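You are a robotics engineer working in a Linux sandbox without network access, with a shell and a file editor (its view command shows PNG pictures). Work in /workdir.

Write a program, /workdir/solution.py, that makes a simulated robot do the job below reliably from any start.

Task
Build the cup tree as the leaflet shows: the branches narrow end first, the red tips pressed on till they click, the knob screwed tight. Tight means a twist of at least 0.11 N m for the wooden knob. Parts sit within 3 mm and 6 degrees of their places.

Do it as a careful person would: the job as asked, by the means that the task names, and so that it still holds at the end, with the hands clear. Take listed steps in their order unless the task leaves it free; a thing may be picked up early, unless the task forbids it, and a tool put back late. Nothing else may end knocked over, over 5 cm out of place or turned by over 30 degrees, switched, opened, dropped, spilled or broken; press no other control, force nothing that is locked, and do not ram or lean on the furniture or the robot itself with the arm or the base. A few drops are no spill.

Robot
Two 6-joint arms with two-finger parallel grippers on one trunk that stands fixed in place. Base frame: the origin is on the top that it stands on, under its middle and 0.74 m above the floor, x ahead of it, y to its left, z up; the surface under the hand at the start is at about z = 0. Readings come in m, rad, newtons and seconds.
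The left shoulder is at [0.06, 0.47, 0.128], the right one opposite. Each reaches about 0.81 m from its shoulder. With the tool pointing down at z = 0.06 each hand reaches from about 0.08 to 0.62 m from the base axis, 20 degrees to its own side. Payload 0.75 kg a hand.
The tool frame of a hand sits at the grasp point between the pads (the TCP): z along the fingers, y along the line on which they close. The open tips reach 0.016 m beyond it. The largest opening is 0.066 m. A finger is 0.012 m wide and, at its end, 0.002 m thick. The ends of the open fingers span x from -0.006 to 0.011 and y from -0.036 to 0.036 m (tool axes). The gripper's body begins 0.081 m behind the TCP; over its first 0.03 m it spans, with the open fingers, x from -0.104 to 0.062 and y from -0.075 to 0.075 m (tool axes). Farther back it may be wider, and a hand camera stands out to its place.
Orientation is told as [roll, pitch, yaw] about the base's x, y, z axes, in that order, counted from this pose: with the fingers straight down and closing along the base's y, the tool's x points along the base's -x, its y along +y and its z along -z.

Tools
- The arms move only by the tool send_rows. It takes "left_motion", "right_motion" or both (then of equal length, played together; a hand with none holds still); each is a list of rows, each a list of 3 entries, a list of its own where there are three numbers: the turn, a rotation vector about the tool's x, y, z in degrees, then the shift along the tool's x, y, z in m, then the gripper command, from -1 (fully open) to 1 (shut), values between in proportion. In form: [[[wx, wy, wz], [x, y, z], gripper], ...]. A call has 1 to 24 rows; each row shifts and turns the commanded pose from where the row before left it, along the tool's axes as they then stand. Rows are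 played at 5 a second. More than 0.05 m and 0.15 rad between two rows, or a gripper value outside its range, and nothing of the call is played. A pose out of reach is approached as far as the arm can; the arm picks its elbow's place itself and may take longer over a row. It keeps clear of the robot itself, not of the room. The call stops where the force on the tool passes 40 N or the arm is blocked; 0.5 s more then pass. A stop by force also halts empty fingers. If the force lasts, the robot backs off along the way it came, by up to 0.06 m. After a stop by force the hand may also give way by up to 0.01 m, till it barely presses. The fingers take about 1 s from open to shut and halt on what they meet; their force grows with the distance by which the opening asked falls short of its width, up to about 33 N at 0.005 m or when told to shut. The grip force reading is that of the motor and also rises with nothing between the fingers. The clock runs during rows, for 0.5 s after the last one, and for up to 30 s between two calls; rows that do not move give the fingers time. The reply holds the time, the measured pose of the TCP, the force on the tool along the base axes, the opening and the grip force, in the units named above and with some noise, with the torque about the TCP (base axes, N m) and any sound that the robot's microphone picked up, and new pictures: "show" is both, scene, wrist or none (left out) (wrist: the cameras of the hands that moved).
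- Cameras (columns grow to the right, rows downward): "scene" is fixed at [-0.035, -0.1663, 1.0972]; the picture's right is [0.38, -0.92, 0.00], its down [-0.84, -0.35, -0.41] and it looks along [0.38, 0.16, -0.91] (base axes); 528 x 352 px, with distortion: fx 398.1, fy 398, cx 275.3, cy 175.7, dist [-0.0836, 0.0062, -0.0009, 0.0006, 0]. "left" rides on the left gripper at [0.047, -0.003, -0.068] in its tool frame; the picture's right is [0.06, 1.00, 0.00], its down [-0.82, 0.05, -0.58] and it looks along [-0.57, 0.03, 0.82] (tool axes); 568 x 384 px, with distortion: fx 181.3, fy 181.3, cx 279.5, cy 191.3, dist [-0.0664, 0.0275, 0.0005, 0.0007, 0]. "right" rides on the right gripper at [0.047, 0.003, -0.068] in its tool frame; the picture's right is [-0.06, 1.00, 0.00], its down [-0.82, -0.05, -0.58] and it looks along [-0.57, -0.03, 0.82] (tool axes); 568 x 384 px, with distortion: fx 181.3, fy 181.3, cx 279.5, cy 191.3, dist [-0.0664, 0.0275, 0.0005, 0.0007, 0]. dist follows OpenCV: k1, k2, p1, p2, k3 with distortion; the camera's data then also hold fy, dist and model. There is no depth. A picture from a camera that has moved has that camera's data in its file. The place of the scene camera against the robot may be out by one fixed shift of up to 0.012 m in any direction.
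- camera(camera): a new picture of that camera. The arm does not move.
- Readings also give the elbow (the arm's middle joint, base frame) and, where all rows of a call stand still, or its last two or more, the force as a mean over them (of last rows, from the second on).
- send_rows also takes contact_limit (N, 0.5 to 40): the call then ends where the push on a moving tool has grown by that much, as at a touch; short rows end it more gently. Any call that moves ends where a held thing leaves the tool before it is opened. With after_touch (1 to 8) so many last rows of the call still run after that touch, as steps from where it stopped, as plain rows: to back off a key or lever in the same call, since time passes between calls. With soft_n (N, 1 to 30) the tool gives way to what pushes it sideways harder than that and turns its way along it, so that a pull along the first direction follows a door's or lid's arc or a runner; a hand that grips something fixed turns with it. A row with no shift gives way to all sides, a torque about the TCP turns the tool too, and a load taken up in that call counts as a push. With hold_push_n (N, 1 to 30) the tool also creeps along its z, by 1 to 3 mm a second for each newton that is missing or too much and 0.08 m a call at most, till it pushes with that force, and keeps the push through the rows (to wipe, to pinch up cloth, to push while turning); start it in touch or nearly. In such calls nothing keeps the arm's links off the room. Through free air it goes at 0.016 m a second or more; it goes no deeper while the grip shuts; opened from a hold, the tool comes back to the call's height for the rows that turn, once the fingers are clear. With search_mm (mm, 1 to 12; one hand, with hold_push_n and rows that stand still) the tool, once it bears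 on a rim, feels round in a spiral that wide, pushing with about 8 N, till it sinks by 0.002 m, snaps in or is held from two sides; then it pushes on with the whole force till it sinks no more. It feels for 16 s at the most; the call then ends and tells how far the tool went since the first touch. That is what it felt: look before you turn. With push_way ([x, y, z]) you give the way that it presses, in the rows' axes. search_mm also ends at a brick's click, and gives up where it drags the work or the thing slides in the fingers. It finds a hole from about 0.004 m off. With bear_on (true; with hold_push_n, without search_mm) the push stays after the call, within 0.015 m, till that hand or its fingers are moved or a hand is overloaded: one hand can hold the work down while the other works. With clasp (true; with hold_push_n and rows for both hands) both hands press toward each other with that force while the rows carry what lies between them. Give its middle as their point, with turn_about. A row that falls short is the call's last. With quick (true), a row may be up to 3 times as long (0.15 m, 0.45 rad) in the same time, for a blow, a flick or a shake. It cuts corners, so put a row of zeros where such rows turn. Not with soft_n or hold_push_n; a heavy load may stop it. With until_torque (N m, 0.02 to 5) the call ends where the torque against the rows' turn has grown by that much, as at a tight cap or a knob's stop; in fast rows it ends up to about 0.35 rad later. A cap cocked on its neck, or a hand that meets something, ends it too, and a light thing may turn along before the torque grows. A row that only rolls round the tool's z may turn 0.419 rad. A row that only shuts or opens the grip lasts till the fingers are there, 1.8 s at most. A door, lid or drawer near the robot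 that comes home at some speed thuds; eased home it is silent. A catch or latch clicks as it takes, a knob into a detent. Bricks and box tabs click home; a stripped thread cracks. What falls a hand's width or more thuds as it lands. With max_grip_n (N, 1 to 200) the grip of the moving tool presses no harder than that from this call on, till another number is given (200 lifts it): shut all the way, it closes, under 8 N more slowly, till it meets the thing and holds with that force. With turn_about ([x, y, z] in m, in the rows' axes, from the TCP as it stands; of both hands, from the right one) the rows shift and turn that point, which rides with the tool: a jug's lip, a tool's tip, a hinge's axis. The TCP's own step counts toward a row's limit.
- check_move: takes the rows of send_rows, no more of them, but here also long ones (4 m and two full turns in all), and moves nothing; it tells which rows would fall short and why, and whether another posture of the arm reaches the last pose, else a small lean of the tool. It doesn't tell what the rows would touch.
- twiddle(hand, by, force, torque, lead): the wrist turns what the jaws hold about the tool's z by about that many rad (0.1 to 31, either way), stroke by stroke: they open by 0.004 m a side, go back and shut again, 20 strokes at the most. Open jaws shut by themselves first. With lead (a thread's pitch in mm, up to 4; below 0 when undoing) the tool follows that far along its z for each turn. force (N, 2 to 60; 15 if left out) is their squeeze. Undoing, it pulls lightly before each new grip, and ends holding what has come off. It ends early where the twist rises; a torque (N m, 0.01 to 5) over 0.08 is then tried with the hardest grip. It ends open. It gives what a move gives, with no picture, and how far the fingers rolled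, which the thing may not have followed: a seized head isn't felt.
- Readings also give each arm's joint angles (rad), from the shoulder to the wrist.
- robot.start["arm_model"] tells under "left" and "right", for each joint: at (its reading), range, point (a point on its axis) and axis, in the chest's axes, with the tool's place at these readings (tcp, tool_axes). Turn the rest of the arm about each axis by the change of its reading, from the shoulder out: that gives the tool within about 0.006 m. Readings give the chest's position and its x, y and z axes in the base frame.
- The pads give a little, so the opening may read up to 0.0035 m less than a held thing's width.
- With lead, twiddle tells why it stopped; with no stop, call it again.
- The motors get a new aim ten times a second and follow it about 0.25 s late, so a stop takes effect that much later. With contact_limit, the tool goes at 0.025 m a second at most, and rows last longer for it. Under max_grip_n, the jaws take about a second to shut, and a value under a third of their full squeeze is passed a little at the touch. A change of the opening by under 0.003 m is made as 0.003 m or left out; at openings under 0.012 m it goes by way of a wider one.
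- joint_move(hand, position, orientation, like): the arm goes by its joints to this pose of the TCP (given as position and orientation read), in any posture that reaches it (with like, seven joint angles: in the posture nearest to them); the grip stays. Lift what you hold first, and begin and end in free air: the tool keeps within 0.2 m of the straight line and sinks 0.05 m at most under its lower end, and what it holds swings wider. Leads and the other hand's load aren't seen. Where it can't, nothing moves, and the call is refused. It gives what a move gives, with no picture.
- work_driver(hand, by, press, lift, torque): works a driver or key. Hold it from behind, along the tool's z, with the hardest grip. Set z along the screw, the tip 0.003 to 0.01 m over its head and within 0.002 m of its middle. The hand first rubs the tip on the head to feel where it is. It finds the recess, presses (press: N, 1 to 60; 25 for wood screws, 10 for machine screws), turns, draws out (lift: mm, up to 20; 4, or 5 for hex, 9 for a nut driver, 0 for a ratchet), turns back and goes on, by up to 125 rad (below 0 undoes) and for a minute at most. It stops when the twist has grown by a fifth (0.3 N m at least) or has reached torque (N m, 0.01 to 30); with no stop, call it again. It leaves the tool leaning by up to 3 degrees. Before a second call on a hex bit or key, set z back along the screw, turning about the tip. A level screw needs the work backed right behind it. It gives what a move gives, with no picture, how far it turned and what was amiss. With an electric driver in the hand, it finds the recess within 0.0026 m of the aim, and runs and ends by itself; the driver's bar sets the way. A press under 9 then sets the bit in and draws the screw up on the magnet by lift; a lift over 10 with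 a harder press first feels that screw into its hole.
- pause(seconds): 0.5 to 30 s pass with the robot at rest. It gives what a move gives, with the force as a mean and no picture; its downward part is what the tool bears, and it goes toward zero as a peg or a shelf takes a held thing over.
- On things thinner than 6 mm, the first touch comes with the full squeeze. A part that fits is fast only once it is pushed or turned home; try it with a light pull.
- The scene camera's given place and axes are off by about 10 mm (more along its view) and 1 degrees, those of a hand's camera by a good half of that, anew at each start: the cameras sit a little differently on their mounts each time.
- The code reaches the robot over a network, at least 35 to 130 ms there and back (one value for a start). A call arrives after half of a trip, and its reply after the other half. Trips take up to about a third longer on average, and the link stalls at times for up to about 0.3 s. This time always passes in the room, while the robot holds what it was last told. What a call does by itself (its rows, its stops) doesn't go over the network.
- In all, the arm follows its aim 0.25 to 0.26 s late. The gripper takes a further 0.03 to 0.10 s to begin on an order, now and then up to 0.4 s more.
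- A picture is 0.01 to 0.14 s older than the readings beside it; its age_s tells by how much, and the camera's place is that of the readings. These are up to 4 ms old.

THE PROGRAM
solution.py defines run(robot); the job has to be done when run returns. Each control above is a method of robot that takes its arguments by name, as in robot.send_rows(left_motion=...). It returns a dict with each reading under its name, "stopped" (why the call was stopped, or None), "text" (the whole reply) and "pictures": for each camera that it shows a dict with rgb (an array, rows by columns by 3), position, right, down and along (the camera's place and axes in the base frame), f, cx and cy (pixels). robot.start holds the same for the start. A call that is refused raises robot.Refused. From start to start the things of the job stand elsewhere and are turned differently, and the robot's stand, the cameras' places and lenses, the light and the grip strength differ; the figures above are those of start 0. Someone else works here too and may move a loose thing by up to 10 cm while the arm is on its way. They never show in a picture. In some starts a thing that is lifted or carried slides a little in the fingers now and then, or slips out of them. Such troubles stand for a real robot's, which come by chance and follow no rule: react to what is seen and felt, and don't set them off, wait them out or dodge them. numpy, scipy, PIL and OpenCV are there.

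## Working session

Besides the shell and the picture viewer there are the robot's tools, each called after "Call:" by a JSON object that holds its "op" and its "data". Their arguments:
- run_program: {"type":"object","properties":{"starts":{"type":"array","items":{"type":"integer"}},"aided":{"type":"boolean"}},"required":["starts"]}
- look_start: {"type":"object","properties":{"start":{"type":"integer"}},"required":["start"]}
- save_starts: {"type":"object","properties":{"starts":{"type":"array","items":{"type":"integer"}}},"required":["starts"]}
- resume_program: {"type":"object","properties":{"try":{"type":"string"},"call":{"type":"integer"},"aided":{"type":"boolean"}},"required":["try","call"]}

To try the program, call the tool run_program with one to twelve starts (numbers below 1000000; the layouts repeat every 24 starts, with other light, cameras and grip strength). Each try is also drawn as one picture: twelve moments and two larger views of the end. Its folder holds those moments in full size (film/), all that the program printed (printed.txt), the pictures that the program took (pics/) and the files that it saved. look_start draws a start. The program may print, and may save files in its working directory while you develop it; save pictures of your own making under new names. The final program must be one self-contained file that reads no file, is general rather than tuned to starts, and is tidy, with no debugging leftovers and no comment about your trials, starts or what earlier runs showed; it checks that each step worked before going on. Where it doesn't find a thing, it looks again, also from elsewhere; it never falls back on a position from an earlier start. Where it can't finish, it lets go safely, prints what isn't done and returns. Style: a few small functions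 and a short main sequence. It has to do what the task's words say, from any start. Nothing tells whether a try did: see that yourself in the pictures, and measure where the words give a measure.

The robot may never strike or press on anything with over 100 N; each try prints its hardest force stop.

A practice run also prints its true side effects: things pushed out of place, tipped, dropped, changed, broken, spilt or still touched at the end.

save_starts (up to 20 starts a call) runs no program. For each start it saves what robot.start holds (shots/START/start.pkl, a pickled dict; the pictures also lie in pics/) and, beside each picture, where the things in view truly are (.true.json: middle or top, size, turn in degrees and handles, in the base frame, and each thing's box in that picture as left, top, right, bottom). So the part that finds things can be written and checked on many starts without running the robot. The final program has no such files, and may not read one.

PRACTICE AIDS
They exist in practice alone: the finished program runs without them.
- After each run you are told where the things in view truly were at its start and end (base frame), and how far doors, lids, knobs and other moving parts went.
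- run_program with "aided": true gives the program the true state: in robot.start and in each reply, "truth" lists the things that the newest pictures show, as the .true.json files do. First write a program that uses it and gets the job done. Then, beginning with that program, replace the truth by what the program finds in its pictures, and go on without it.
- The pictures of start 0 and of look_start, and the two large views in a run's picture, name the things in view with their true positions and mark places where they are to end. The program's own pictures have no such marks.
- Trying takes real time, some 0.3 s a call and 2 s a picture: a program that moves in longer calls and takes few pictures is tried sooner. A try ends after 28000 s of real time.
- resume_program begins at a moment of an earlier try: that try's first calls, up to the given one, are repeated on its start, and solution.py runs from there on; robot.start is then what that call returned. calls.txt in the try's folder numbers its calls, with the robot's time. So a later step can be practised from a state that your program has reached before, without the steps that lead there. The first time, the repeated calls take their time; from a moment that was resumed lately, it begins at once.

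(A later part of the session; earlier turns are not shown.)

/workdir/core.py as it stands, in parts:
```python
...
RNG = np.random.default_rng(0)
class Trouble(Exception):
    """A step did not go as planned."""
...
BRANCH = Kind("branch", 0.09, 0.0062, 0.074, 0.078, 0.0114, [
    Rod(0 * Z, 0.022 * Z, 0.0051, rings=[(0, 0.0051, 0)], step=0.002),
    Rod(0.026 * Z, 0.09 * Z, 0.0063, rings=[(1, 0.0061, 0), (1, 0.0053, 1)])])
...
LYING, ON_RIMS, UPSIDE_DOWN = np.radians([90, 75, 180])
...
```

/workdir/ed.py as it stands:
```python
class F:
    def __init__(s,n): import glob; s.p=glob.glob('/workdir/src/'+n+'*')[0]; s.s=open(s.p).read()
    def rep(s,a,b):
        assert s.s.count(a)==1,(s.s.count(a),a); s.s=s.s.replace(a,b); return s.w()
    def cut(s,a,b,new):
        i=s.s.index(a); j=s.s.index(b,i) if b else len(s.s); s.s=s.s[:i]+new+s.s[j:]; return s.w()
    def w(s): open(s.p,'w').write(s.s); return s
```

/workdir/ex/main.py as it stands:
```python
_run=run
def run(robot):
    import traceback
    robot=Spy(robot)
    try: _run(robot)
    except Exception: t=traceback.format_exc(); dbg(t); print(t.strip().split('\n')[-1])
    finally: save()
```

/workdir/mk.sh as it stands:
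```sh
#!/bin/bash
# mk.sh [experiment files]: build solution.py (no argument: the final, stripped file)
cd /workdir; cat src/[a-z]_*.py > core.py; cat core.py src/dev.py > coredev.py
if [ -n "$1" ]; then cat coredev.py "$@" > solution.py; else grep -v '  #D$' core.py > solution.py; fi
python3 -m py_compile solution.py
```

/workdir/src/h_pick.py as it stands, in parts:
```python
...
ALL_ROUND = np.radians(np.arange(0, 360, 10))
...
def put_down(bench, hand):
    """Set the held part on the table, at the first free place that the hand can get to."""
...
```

View /workdir/runs/052_start109/film.png

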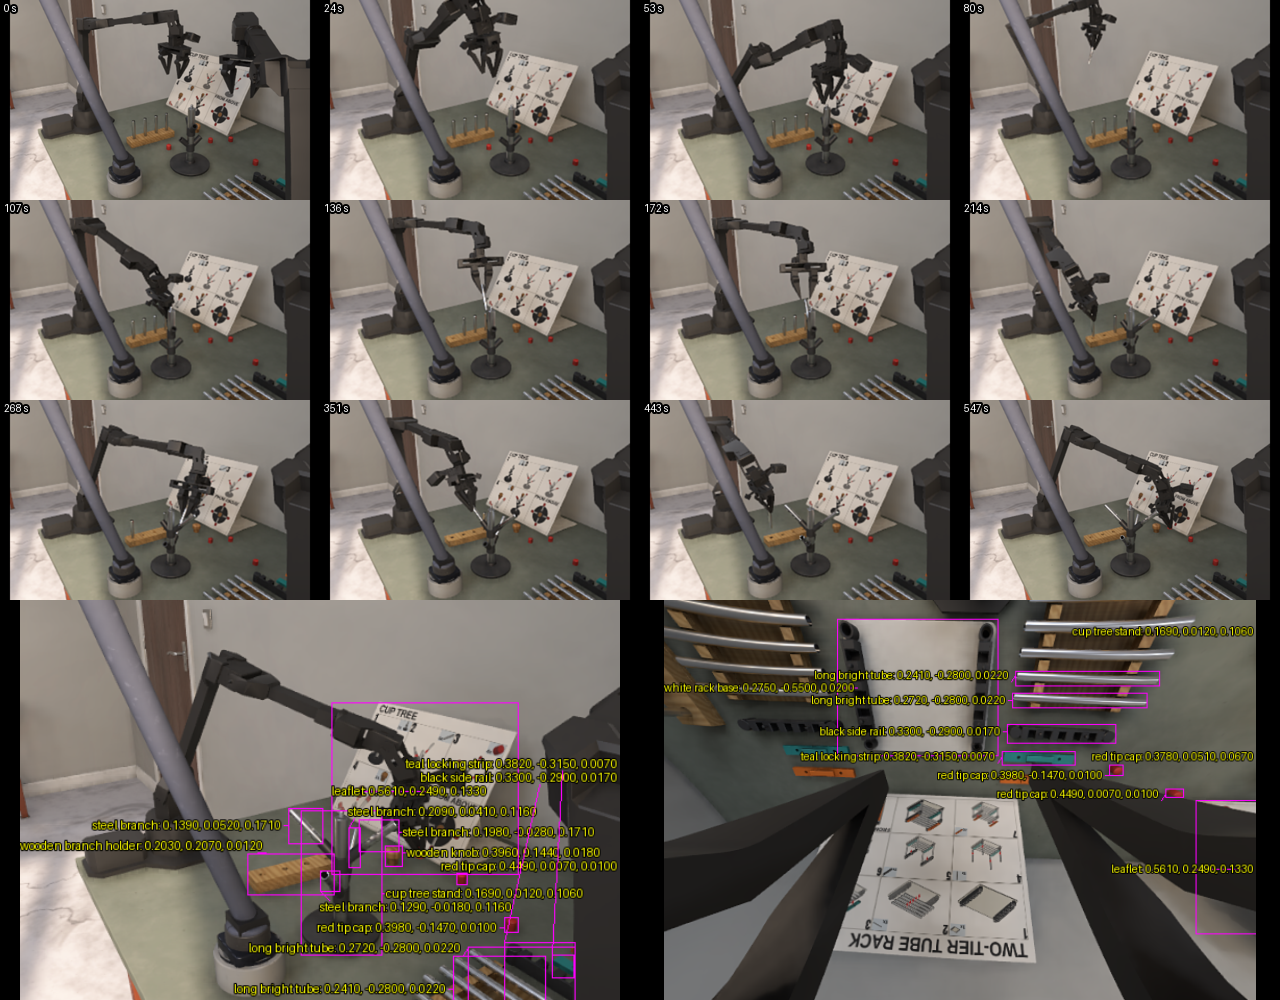

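```bash
cd /workdir && grep -v -e feed -e colour runs/052_start170/dbg.txt | sed -n '18,75p' | cut -c1-230; grep -h '\] tree' runs/04[5-9]*/dbg.txt runs/05*/dbg.txt | sed 's/.*tree//' | tr -d '[],' | awk '{printf "%s | ", $0} END {print ""}'
```

```text
[59] see branch 0.65 102 [ 0.5 -1.3 -1. ]
[61] see branch 0.65 104 [0.3 0.3 0.2]
[66] reached [ 0.3  0.5 -0.2] spin 330.0 3.05
[67] grip 0.0112
[70] hold 0.74 0.78 0.78 1 [31.2 -0.5 74.5] [ 0.1  0.  -0. ] 21.2
[72] hold 0.79 0.8 0.79 2 [31.3 -0.7 74.4] [ 0.1 -0.1 -0.1] 21.2
[72] stand 0.09 267 [-0.7 -2.  -0. ] [0.1 0.2 0.2]
[72] Trouble: the stand is not where it was
[97] locate 0.73 [429.8  99.6   0. ] -8.0
[97] tree [0.44, 0.3, 0.25, 0.28]
[97] branches [0.65, 0.62, 0.57, 0.27]
[97] bars [([0.446, 0.146], 0.36), ([0.428, 0.056], 0.32), ([0.035, 0.452], 0.27), ([0.083, 0.488], 0.21), ([0.476, 0.092], 0.2), ([-0.013, 0.548], 0.16)] [0.52, 0.36, 0.36, 0.34, 0.32, 0.3]
[97] found [('bra', 0.432, 0.353), ('bra', 0.343, 0.332), ('red', 0.234, 0.159), ('red', 0.203, 0.222), ('red', 0.144, 0.074), ('red', 0.329, -0.046), ('kno', 0.404, -0.017), ('bra', -0.057, 0.532)] [[0.53, -0.52], [0.53, 0.16]]
[99] hold 0.69 0.66 0.75 3 [31.4 -0.7 74.3] [ 2.7 -0.  -1.6] 21.1
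[99] slot 0.67 13 [4.6 3.9 0. ]
[102] hold 0.6 0.71 0.73 1 [37.4 -1.9 71.5] [-0.   0.2 -0. ] 26.9
[102] slot 0.29 23 [-1.3 -1.9  0. ]
[102] Trouble: the holder is not where it was
[130] locate 0.69 [429.1  99.6   0. ] -9.1
[130] tree [0.41, 0.38, 0.29, 0.35]
[130] branches [0.63, 0.62, 0.57, 0.28]
[130] bars [([0.446, 0.146], 0.36), ([0.428, 0.053], 0.28), ([0.476, 0.089], 0.25)] [0.33, 0.33, 0.31]
[130] found [('bra', 0.343, 0.332), ('bra', 0.432, 0.354), ('red', 0.202, 0.221), ('red', 0.234, 0.159), ('red', 0.144, 0.074), ('red', 0.329, -0.047), ('kno', 0.404, -0.017)] [[0.53, 0.16], [0.53, -0.52]]
[134] branches [0.64, 0.63, 0.57, 0.31]
[134] bars [([0.446, 0.146], 0.36), ([0.074, 0.437], 0.35), ([-0.004, 0.542], 0.33), ([0.428, 0.053], 0.28), ([0.476, 0.089], 0.25)] [0.33, 0.33, 0.31, 0.29, 0.23]
[134] found [('bra', 0.432, 0.354), ('bra', 0.343, 0.332), ('red', 0.202, 0.221), ('red', 0.234, 0.159), ('red', 0.144, 0.074), ('red', 0.329, -0.047), ('kno', 0.404, -0.017)] [[0.53, 0.16], [0.53, -0.52]]
[136] hold 0.76 0.77 0.73 2 [37.5 -1.6 71.5] [ 0.2  0.2 -0.2] 27.0
[136] slot 0.57 16 [-1.1  2.7  0. ]
[138] hold 0.72 0.74 0.67 3 [40.  -1.8 69.9] [-0.1 -0.2  0.2] 28.6
[138] slot 0.45 23 [-1.2  2.7  0. ]
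[138] Trouble: the holder is not where it was
[164] locate 0.69 [429.   99.6   0. ] -10.2
[164] tree [0.38, 0.31, 0.35, 0.25]
[164] branches [0.6, 0.45, 0.43, 0.28]
[164] found [('bra', 0.388, 0.345), ('bra', 0.433, 0.359), ('red', 0.203, 0.221), ('red', 0.234, 0.159), ('red', 0.144, 0.073), ('red', 0.329, -0.046), ('kno', 0.404, -0.017)] [[0.53, -0.52], [0.53, 0.16]]
[164] Trouble: there is no place to put the branch down
[186] locate 0.7 [428.4  99.7   0. ] -10.3
[186] tree [0.4, 0.39, 0.29, 0.28]
[186] branches [0.59, 0.51, 0.45, 0.26]
[186] found [('bra', 0.388, 0.344), ('bra', 0.433, 0.36), ('red', 0.202, 0.222), ('red', 0.233, 0.159), ('red', 0.143, 0.074), ('red', 0.329, -0.046), ('kno', 0.404, -0.016)] [[0.53, 0.16], [0.53, -0.52]]
[186] Trouble: there is no place to put the branch down
[208] locate 0.69 [428.9  99.4   0. ] -8.0
[208] tree [0.43, 0.35, 0.34, 0.18]
[208] branches [0.56, 0.5, 0.48, 0.21]
[208] bars [([0.446, 0.146], 0.33), ([0.431, 0.053], 0.3), ([0.479, 0.089], 0.23)] [0.33, 0.33, 0.32]
[208] found [('bra', 0.387, 0.345), ('bra', 0.342, 0.34), ('red', 0.233, 0.159), ('red', 0.144, 0.073), ('red', 0.329, -0.046), ('kno', 0.404, -0.016)] [[0.53, -0.52], [0.53, 0.16]]
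[216] branches [0.58, 0.48, 0.48, 0.27]
[216] found [('bra', 0.388, 0.344), ('bra', 0.432, 0.36), ('red', 0.233, 0.159), ('red', 0.144, 0.074), ('red', 0.329, -0.046), ('red', 0.202, 0.222), ('kno', 0.404, -0.017)] [[0.53, -0.52], [0.53, 0.16]]
[216] Trouble: there is no place to put the branch down
[236] locate 0.7 [428.8  99.8   0. ] -10.8
[236] tree [0.45, 0.32, 0.28, 0.29]
[236] branches [0.62, 0.46, 0.43, 0.25]
[236] bars [([0.446, 0.146], 0.37), ([0.431, 0.059], 0.29), ([0.092, 0.464], 0.27), ([0.479, 0.095], 0.21)] [0.36, 0.34, 0.27, 0.22]
[236] found [('bra', 0.387, 0.345), ('bra', 0.345, 0.341), ('red', 0.234, 0.159), ('red', 0.203, 0.221), ('red', 0.144, 0.073), ('red', 0.329, -0.046), ('kno', 0.404, -0.016)] [[0.53, -0.52], [0.53, 0.16]]
[240] branches [0.65, 0.51, 0.5, 0.31]
[240] bars [([0.446, 0.146], 0.37), ([0.431, 0.059], 0.29), ([0.023, 0.458], 0.25), ([0.089, 0.464], 0.22), ([-0.004, 0.542], 0.21), ([0.479, 0.095], 0.21)] [0.35, 0.33, 0.3, 0.27, 0.26, 0.22]
[240] found [('bra', 0.387, 0.345), ('bra', 0.344, 0.341), ('red', 0.234, 0.159), ('red', 0.202, 0.221), ('red', 0.144, 0.073), ('red', 0.329, -0.046), ('kno', 0.404, -0.016)] [[0.53, -0.52], [0.53, 0.16]]
[240] Trouble: there is no place to put the branch down
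 0.2 0.24 0.1 0.17 |  0.18 0.21 0.1 0.2 |  0.18 0.2 0.08 0.14 |  0.21 0.23 0.1 0.16 |  0.24 0.18 0.1 0.14 |  0.2 0.15 0.13 0.14 |  0.21 0.18 0.12 0.16 |  0.19 0.15 0.12 0.2 |  0.18 0.22 0.15 0.19 |  0.69 0.65 0.64 0.27 |  0.49 0.64 0.66 0.47 |  0.49 0.65 0.62 0.49 |  0.55 0.63 0.5 0.53 |  0.51 0.62 0.49 0.55 |  0.51 0.64 0.51 0.51 |  0.52 0.63 0.52 0.5 |  0.53 0.65 0.5 0.55 |  0.54 0.64 0.52 0.55 |  0.2 0.12 0.15 0.18 |  0.7 0.29 0.72 0.69 |  0.68 0.29 0.73 0.69 |  0.69 0.28 0.72 0.68 |  0.68 0.22 0.7 0.69 |  0.71 0.32 0.73 0.68 |  0.69 0.3 0.69 0.69 |  0.7 0.29 0.71 0.71 |  0.69 0.32 0.7 0.69 |  0.74 0.1 0.14 0.27 |  0.72 0.26 0.74 0.77 |  0.72 0.26 0.75 0.76 |  0.73 0.25 0.75 0.76 |  0.73 0.32 0.78 0.75 |  0.71 0.26 0.77 0.72 |  0.71 0.29 0.76 0.78 |  0.69 0.22 0.78 0.74 |  0.68 0.25 0.74 0.77 |  0.69 0.67 0.67 0.72 |  0.52 0.49 0.54 0.53 |  0.58 0.52 0.6 0.62 |  0.55 0.49 0.57 0.5 |  0.53 0.54 0.59 0.77 |  0.53 0.55 0.57 0.78 |  0.52 0.52 0.54 0.76 |  0.54 0.56 0.54 0.56 |  0.58 0.48 0.56 0.48 |  0.56 0.53 0.58 0.55 |  0.21 0.21 0.32 0.23 |  0.15 0.22 0.33 0.28 |  0.15 0.23 0.38 0.3 |  0.25 0.23 0.3 0.25 |  0.21 0.21 0.32 0.25 |  0.17 0.22 0.31 0.23 |  0.57 0.52 0.57 0.51 |  0.58 0.47 0.51 0.44 |  0.56 0.59 0.52 0.52 |  0.58 0.55 0.47 0.58 |  0.55 0.52 0.59 0.55 |  0.54 0.52 0.52 0.52 |  0.54 0.53 0.55 0.59 |  0.56 0.52 0.58 0.75 |  0.55 0.53 0.56 0.74 |  0.57 0.5 0.54 0.64 |  0.51 0.51 0.58 0.56 |  0.57 0.55 0.56 0.56 |  0.58 0.61 0.56 0.56 |  0.6 0.21 0.1 0.19 |  0.6 0.52 0.47 0.51 |  0.54 0.54 0.47 0.51 |  0.55 0.56 0.44 0.49 |  0.51 0.56 0.49 0.48 |  0.57 0.55 0.46 0.52 |  0.59 0.55 0.46 0.49 |  0.56 0.52 0.46 0.49 |  0.4 0.55 0.47 0.47 |  0.45 0.53 0.48 0.49 |  0.43 0.53 0.46 0.46 |  0.45 0.55 0.47 0.49 |  0.44 0.56 0.47 0.52 |  0.43 0.53 0.47 0.47 |  0.45 0.55 0.47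 0.49 |  0.61 0.3 0.11 0.19 |  0.69 0.66 0.63 0.24 |  0.5 0.63 0.63 0.6 |  0.55 0.64 0.64 0.53 |  0.56 0.49 0.46 0.51 |  0.74 0.11 0.1 0.16 |  0.65 0.18 0.73 0.73 |  0.72 0.67 0.52 0.71 |  0.51 0.57 0.56 0.72 |  0.54 0.53 0.65 0.72 |  0.6 0.46 0.58 0.67 |  0.55 0.52 0.57 0.73 |  0.57 0.56 0.6 0.74 |  0.58 0.69 0.65 0.72 |  0.66 0.72 0.64 0.84 |  0.57 0.55 0.61 0.73 |  0.53 0.52 0.55 0.71 |  0.56 0.54 0.56 0.72 |  0.53 0.48 0.57 0.59 |  0.56 0.54 0.58 0.59 |  0.78 0.73 0.68 0.26 |  0.56 0.74 0.68 0.52 |  0.61 0.56 0.49 0.54 |  0.23 0.74 0.77 0.25 |  0.27 0.75 0.71 0.71 |  0.29 0.75 0.74 0.73 |  0.24 0.75 0.73 0.75 |  0.27 0.76 0.71 0.72 |  0.22 0.74 0.72 0.68 |  0.25 0.72 0.72 0.7 |  0.24 0.73 0.72 0.73 |  0.21 0.75 0.72 0.72 |  0.28 0.76 0.73 0.7 |  0.29 0.76 0.74 0.73 |  0.24 0.75 0.72 0.72 |  0.25 0.75 0.72 0.74 |  0.28 0.75 0.73 0.75 |  0.33 0.77 0.73 0.71 |  0.21 0.24 0.12 0.16 |  0.53 0.54 0.6 0.61 |  0.51 0.55 0.6 0.56 |  0.45 0.57 0.47 0.48 |  0.45 0.58 0.45 0.47 |  0.46 0.45 0.5 0.48 |  0.45 0.49 0.46 0.51 |  0.44 0.46 0.45 0.48 |  0.48 0.44 0.48 0.5 |  0.42 0.45 0.45 0.46 |  0.45 0.43 0.49 0.48 |  0.44 0.42 0.49 0.51 |  0.44 0.43 0.48 0.46 |  0.46 0.44 0.47 0.51 |  0.48 0.43 0.47 0.53 |  0.27 0.77 0.73 0.74 |  0.72 0.74 0.75 0.71 |  0.5 0.52 0.62 0.68 |  0.58 0.56 0.6 0.74 |  0.57 0.5 0.59 0.53 |  0.59 0.52 0.58 0.56 |  0.27 0.17 0.15 0.13 |  0.62 0.68 0.64 0.21 |  0.49 0.65 0.61 0.63 |  0.53 0.48 0.42 0.48 |  0.53 0.59 0.59 0.51 |  0.64 0.67 0.52 0.55 |  0.49 0.49 0.54 0.54 |  0.53 0.57 0.56 0.57 |  0.51 0.48 0.5 0.49 |  0.52 0.67 0.47 0.52 |  0.51 0.45 0.5 0.47 |  0.54 0.47 0.5 0.49 |  0.57 0.54 0.54 0.53 |  0.32 0.2 0.28 0.4 |  0.26 0.17 0.33 0.31 |  0.2 0.24 0.19 0.33 |  0.13 0.14 0.27 0.24 |  0.53 0.51 0.62 0.51 |  0.59 0.51 0.58 0.57 |  0.53 0.53 0.47 0.43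 |  0.72 0.73 0.16 0.75 |  0.44 0.3 0.25 0.28 |  0.41 0.38 0.29 0.35 |  0.38 0.31 0.35 0.25 |  0.4 0.39 0.29 0.28 |  0.43 0.35 0.34 0.18 |  0.45 0.32 0.28 0.29 |  0.46 0.36 0.43 0.34 |  0.41 0.31 0.31 0.26 |  0.4 0.34 0.29 0.22 |  0.42 0.29 0.3 0.17 |  0.4 0.33 0.26 0.33 |  0.35 0.37 0.29 0.36 |  0.41 0.36 0.26 0.26 |  0.34 0.35 0.25 0.32 |  0.41 0.24 0.23 0.41 | 
```

```bash
cd /workdir && grep -h '\] branch [0-9]' runs/04[5-9]*/dbg.txt runs/05*/dbg.txt | awk '{print $4}' | sort -n | head -12 | tr '\n' ' '; echo; grep -h '\] branches' runs/04[5-9]*/dbg.txt runs/05*/dbg.txt | sed 's/.*branches//' | tr -d '[],' | tr ' ' '\n' | grep . | awk '{printf "%.2f\n", int($1*20)/20}' | sort -n | uniq -c | tr '\n' ' '
python3 - <<'EOF'
from ed import F
F('g_').rep("fit.match > (0.35 if k in bench.branches else 0.42)}","fit.match > (0.42 if k in bench.branches else 0.52)}"
).rep("bench.holder, bench.loose = (holders or [None])[0], []","bench.holder, bench.loose = (holders or [bench.holder])[0], []")
F('h_').rep("""        hand.part.balks += 1
        raise Trouble("the holder""","""        raise Trouble("the holder""").rep(" if bench.holder and hand.part.balks < 2 else []"," if bench.holder else []"
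).rep("""    way, mouth = max(ways, key=lambda pair: pair[0].merit if pair[0] else -9, default=(None, None))
    if way is None:
        return put_down(bench, hand)
""","""    ways = [(way, mouth) for way, mouth in ways if way]
    if not ways:
        return put_down(bench, hand)
    way, mouth = max(ways, key=lambda pair: pair[0].merit + 0.1 * bench.setbacks * RNG.normal())
""").rep("part.balks, hand.part = hold, hold, [], 0, part","part.balked, hand.part = hold, hold, [], False, part").rep("not hand.part.balks and","not hand.part.balked and"
).rep("""    rests = [[(0, 0)], [(yaw, LYING) for yaw in ALL_ROUND[::6]], [(0, UPSIDE_DOWN)]][kind is BRANCH:]
""","""    standing, lying = [(0, 0)], [(yaw, LYING) for yaw in ALL_ROUND[::6]]
    rests = [lying, standing] if kind is BRANCH else [standing, lying, [(0, UPSIDE_DOWN)]]
""")
f=F('i_'); f.s=f.s.replace("hand.part.balks += 1","hand.part.balked = True"); f.w()
EOF
sed -n '/^def free_places/,/^def put_away/p' src/h_pick.py
```

```text
0.0 0.0 0.51 0.55 0.58 0.59 0.6 0.6 0.6 0.61 0.61 0.61 
      2 0.10       6 0.15     139 0.20     275 0.25     196 0.30     102 0.35      24 0.40      38 0.45      58 0.50      68 0.55      90 0.60      34 0.65       4 0.70 def free_places(bench, kind, hand):
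    """Poses for the part in this hand, where it reaches and the left hand can take the part well.
    The best come first, and those nearest to standing."""
    points = Chart((0.27, 0.2), 0.33, 0.03).points.reshape(-1, 3)
    room = np.min([thing.distance(points + 0.01 * Z) for thing in bench.obstacles()], 0) - kind.length / 2
    room = np.minimum(room, np.linalg.norm(points - bench.stand.p, axis=1) - 0.14)
    reaches = np.array([np.linalg.norm((points - each.arm.shoulder)[:, :2], axis=1) for each in (hand, bench.hand)])
    strain = abs(reaches - np.clip(reaches, 0.27, 0.52)).max(0)
    cost = 3 * np.maximum(0.06 - room, 0) + 3 * strain + 0.1 * np.linalg.norm(points - hand.pose.p, axis=1)
    points = points[[k for k in np.argsort(cost) if room[k] > 0.01 and 0.05 < points[k, 0] < 0.5][:60]]
    lean = np.arccos(np.clip(-hand.part.pose.z[2], -1, 1))
    standing, lying = [(0, 0)], [(yaw, LYING) for yaw in ALL_ROUND[::6]]
    rests = [lying, standing] if kind is BRANCH else [standing, lying, [(0, UPSIDE_DOWN)]]
    for place in (resting(kind, point, yaw, tilt) for alike in rests for point in points for yaw, tilt in alike if abs(tilt - lean) < 1.15):
        part = Part(kind, place)
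        way = way_to_take(bench, bench.hand, part, usual_hold(bench.hand, kind) if part.standing else other_holds(part)[0])
        if way and way.merit > 1.4:
            yield place


def see_slot(hand, mouth, sights):
    """Fit the mouth of an empty slot to a new picture and the earlier sights of it."""
    view = hand.look()
    check_hold(hand, view)
    sights.append((view, SLOT_MOUTH, placed(hand.part.rods, hand.pose)))
    fit = Fit(sights, mouth, mouth.p, freedom([0.004 * X, 0.004 * Y]), (14, 5))
    dbg('slot', round(fit.match, 2), fit.count, mm(fit.pose.p - mouth.p))  #D
    if fit.match < 0.5:
        raise Trouble("the holder is not where it was")
    return fit.pose


def put_back(bench):
    """Stand the held branch in an empty slot of the holder, or else lay it on the table."""
    hand, sights = bench.hand, []
    slots = [bench.holder @ slot for slot in SLOTS] if bench.holder else []
    mouths = [slot + SLOT_DEPTH * Z for slot in slots if all(norm(part.pose.p - slot.p) > 0.02 for part in bench.loose)]
    space = Space(hand.arm, bench.obstacles(), BRANCH.width + 0.016)
    ways = [(best_way(space, mouth, hand.part.pose, [0.04 * Z, 0 * Z, -SLOT_DEPTH * Z], ALL_ROUND), mouth) for mouth in mouths]
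    ways = [(way, mouth) for way, mouth in ways if way]
    if not ways:
        return put_down(bench, hand)
    way, mouth = max(ways, key=lambda pair: pair[0].merit + 0.1 * bench.setbacks * RNG.normal())
    slide_on(bench, way, lambda: see_slot(hand, mouth, sights), SLOT_DEPTH, lambda mouth: sunk(hand, mouth) > ENGAGED)
    bench.loose.append(Part(BRANCH, mouth + -SLOT_DEPTH * Z))
    let_go(hand, 0.05 * Z)


def put_away(bench):
```

```bash
cd /workdir && ./mk.sh ex/main.py && cat > endchk.py <<'EOF'
EOF
rm endchk.py
```

```text
(no output)
```

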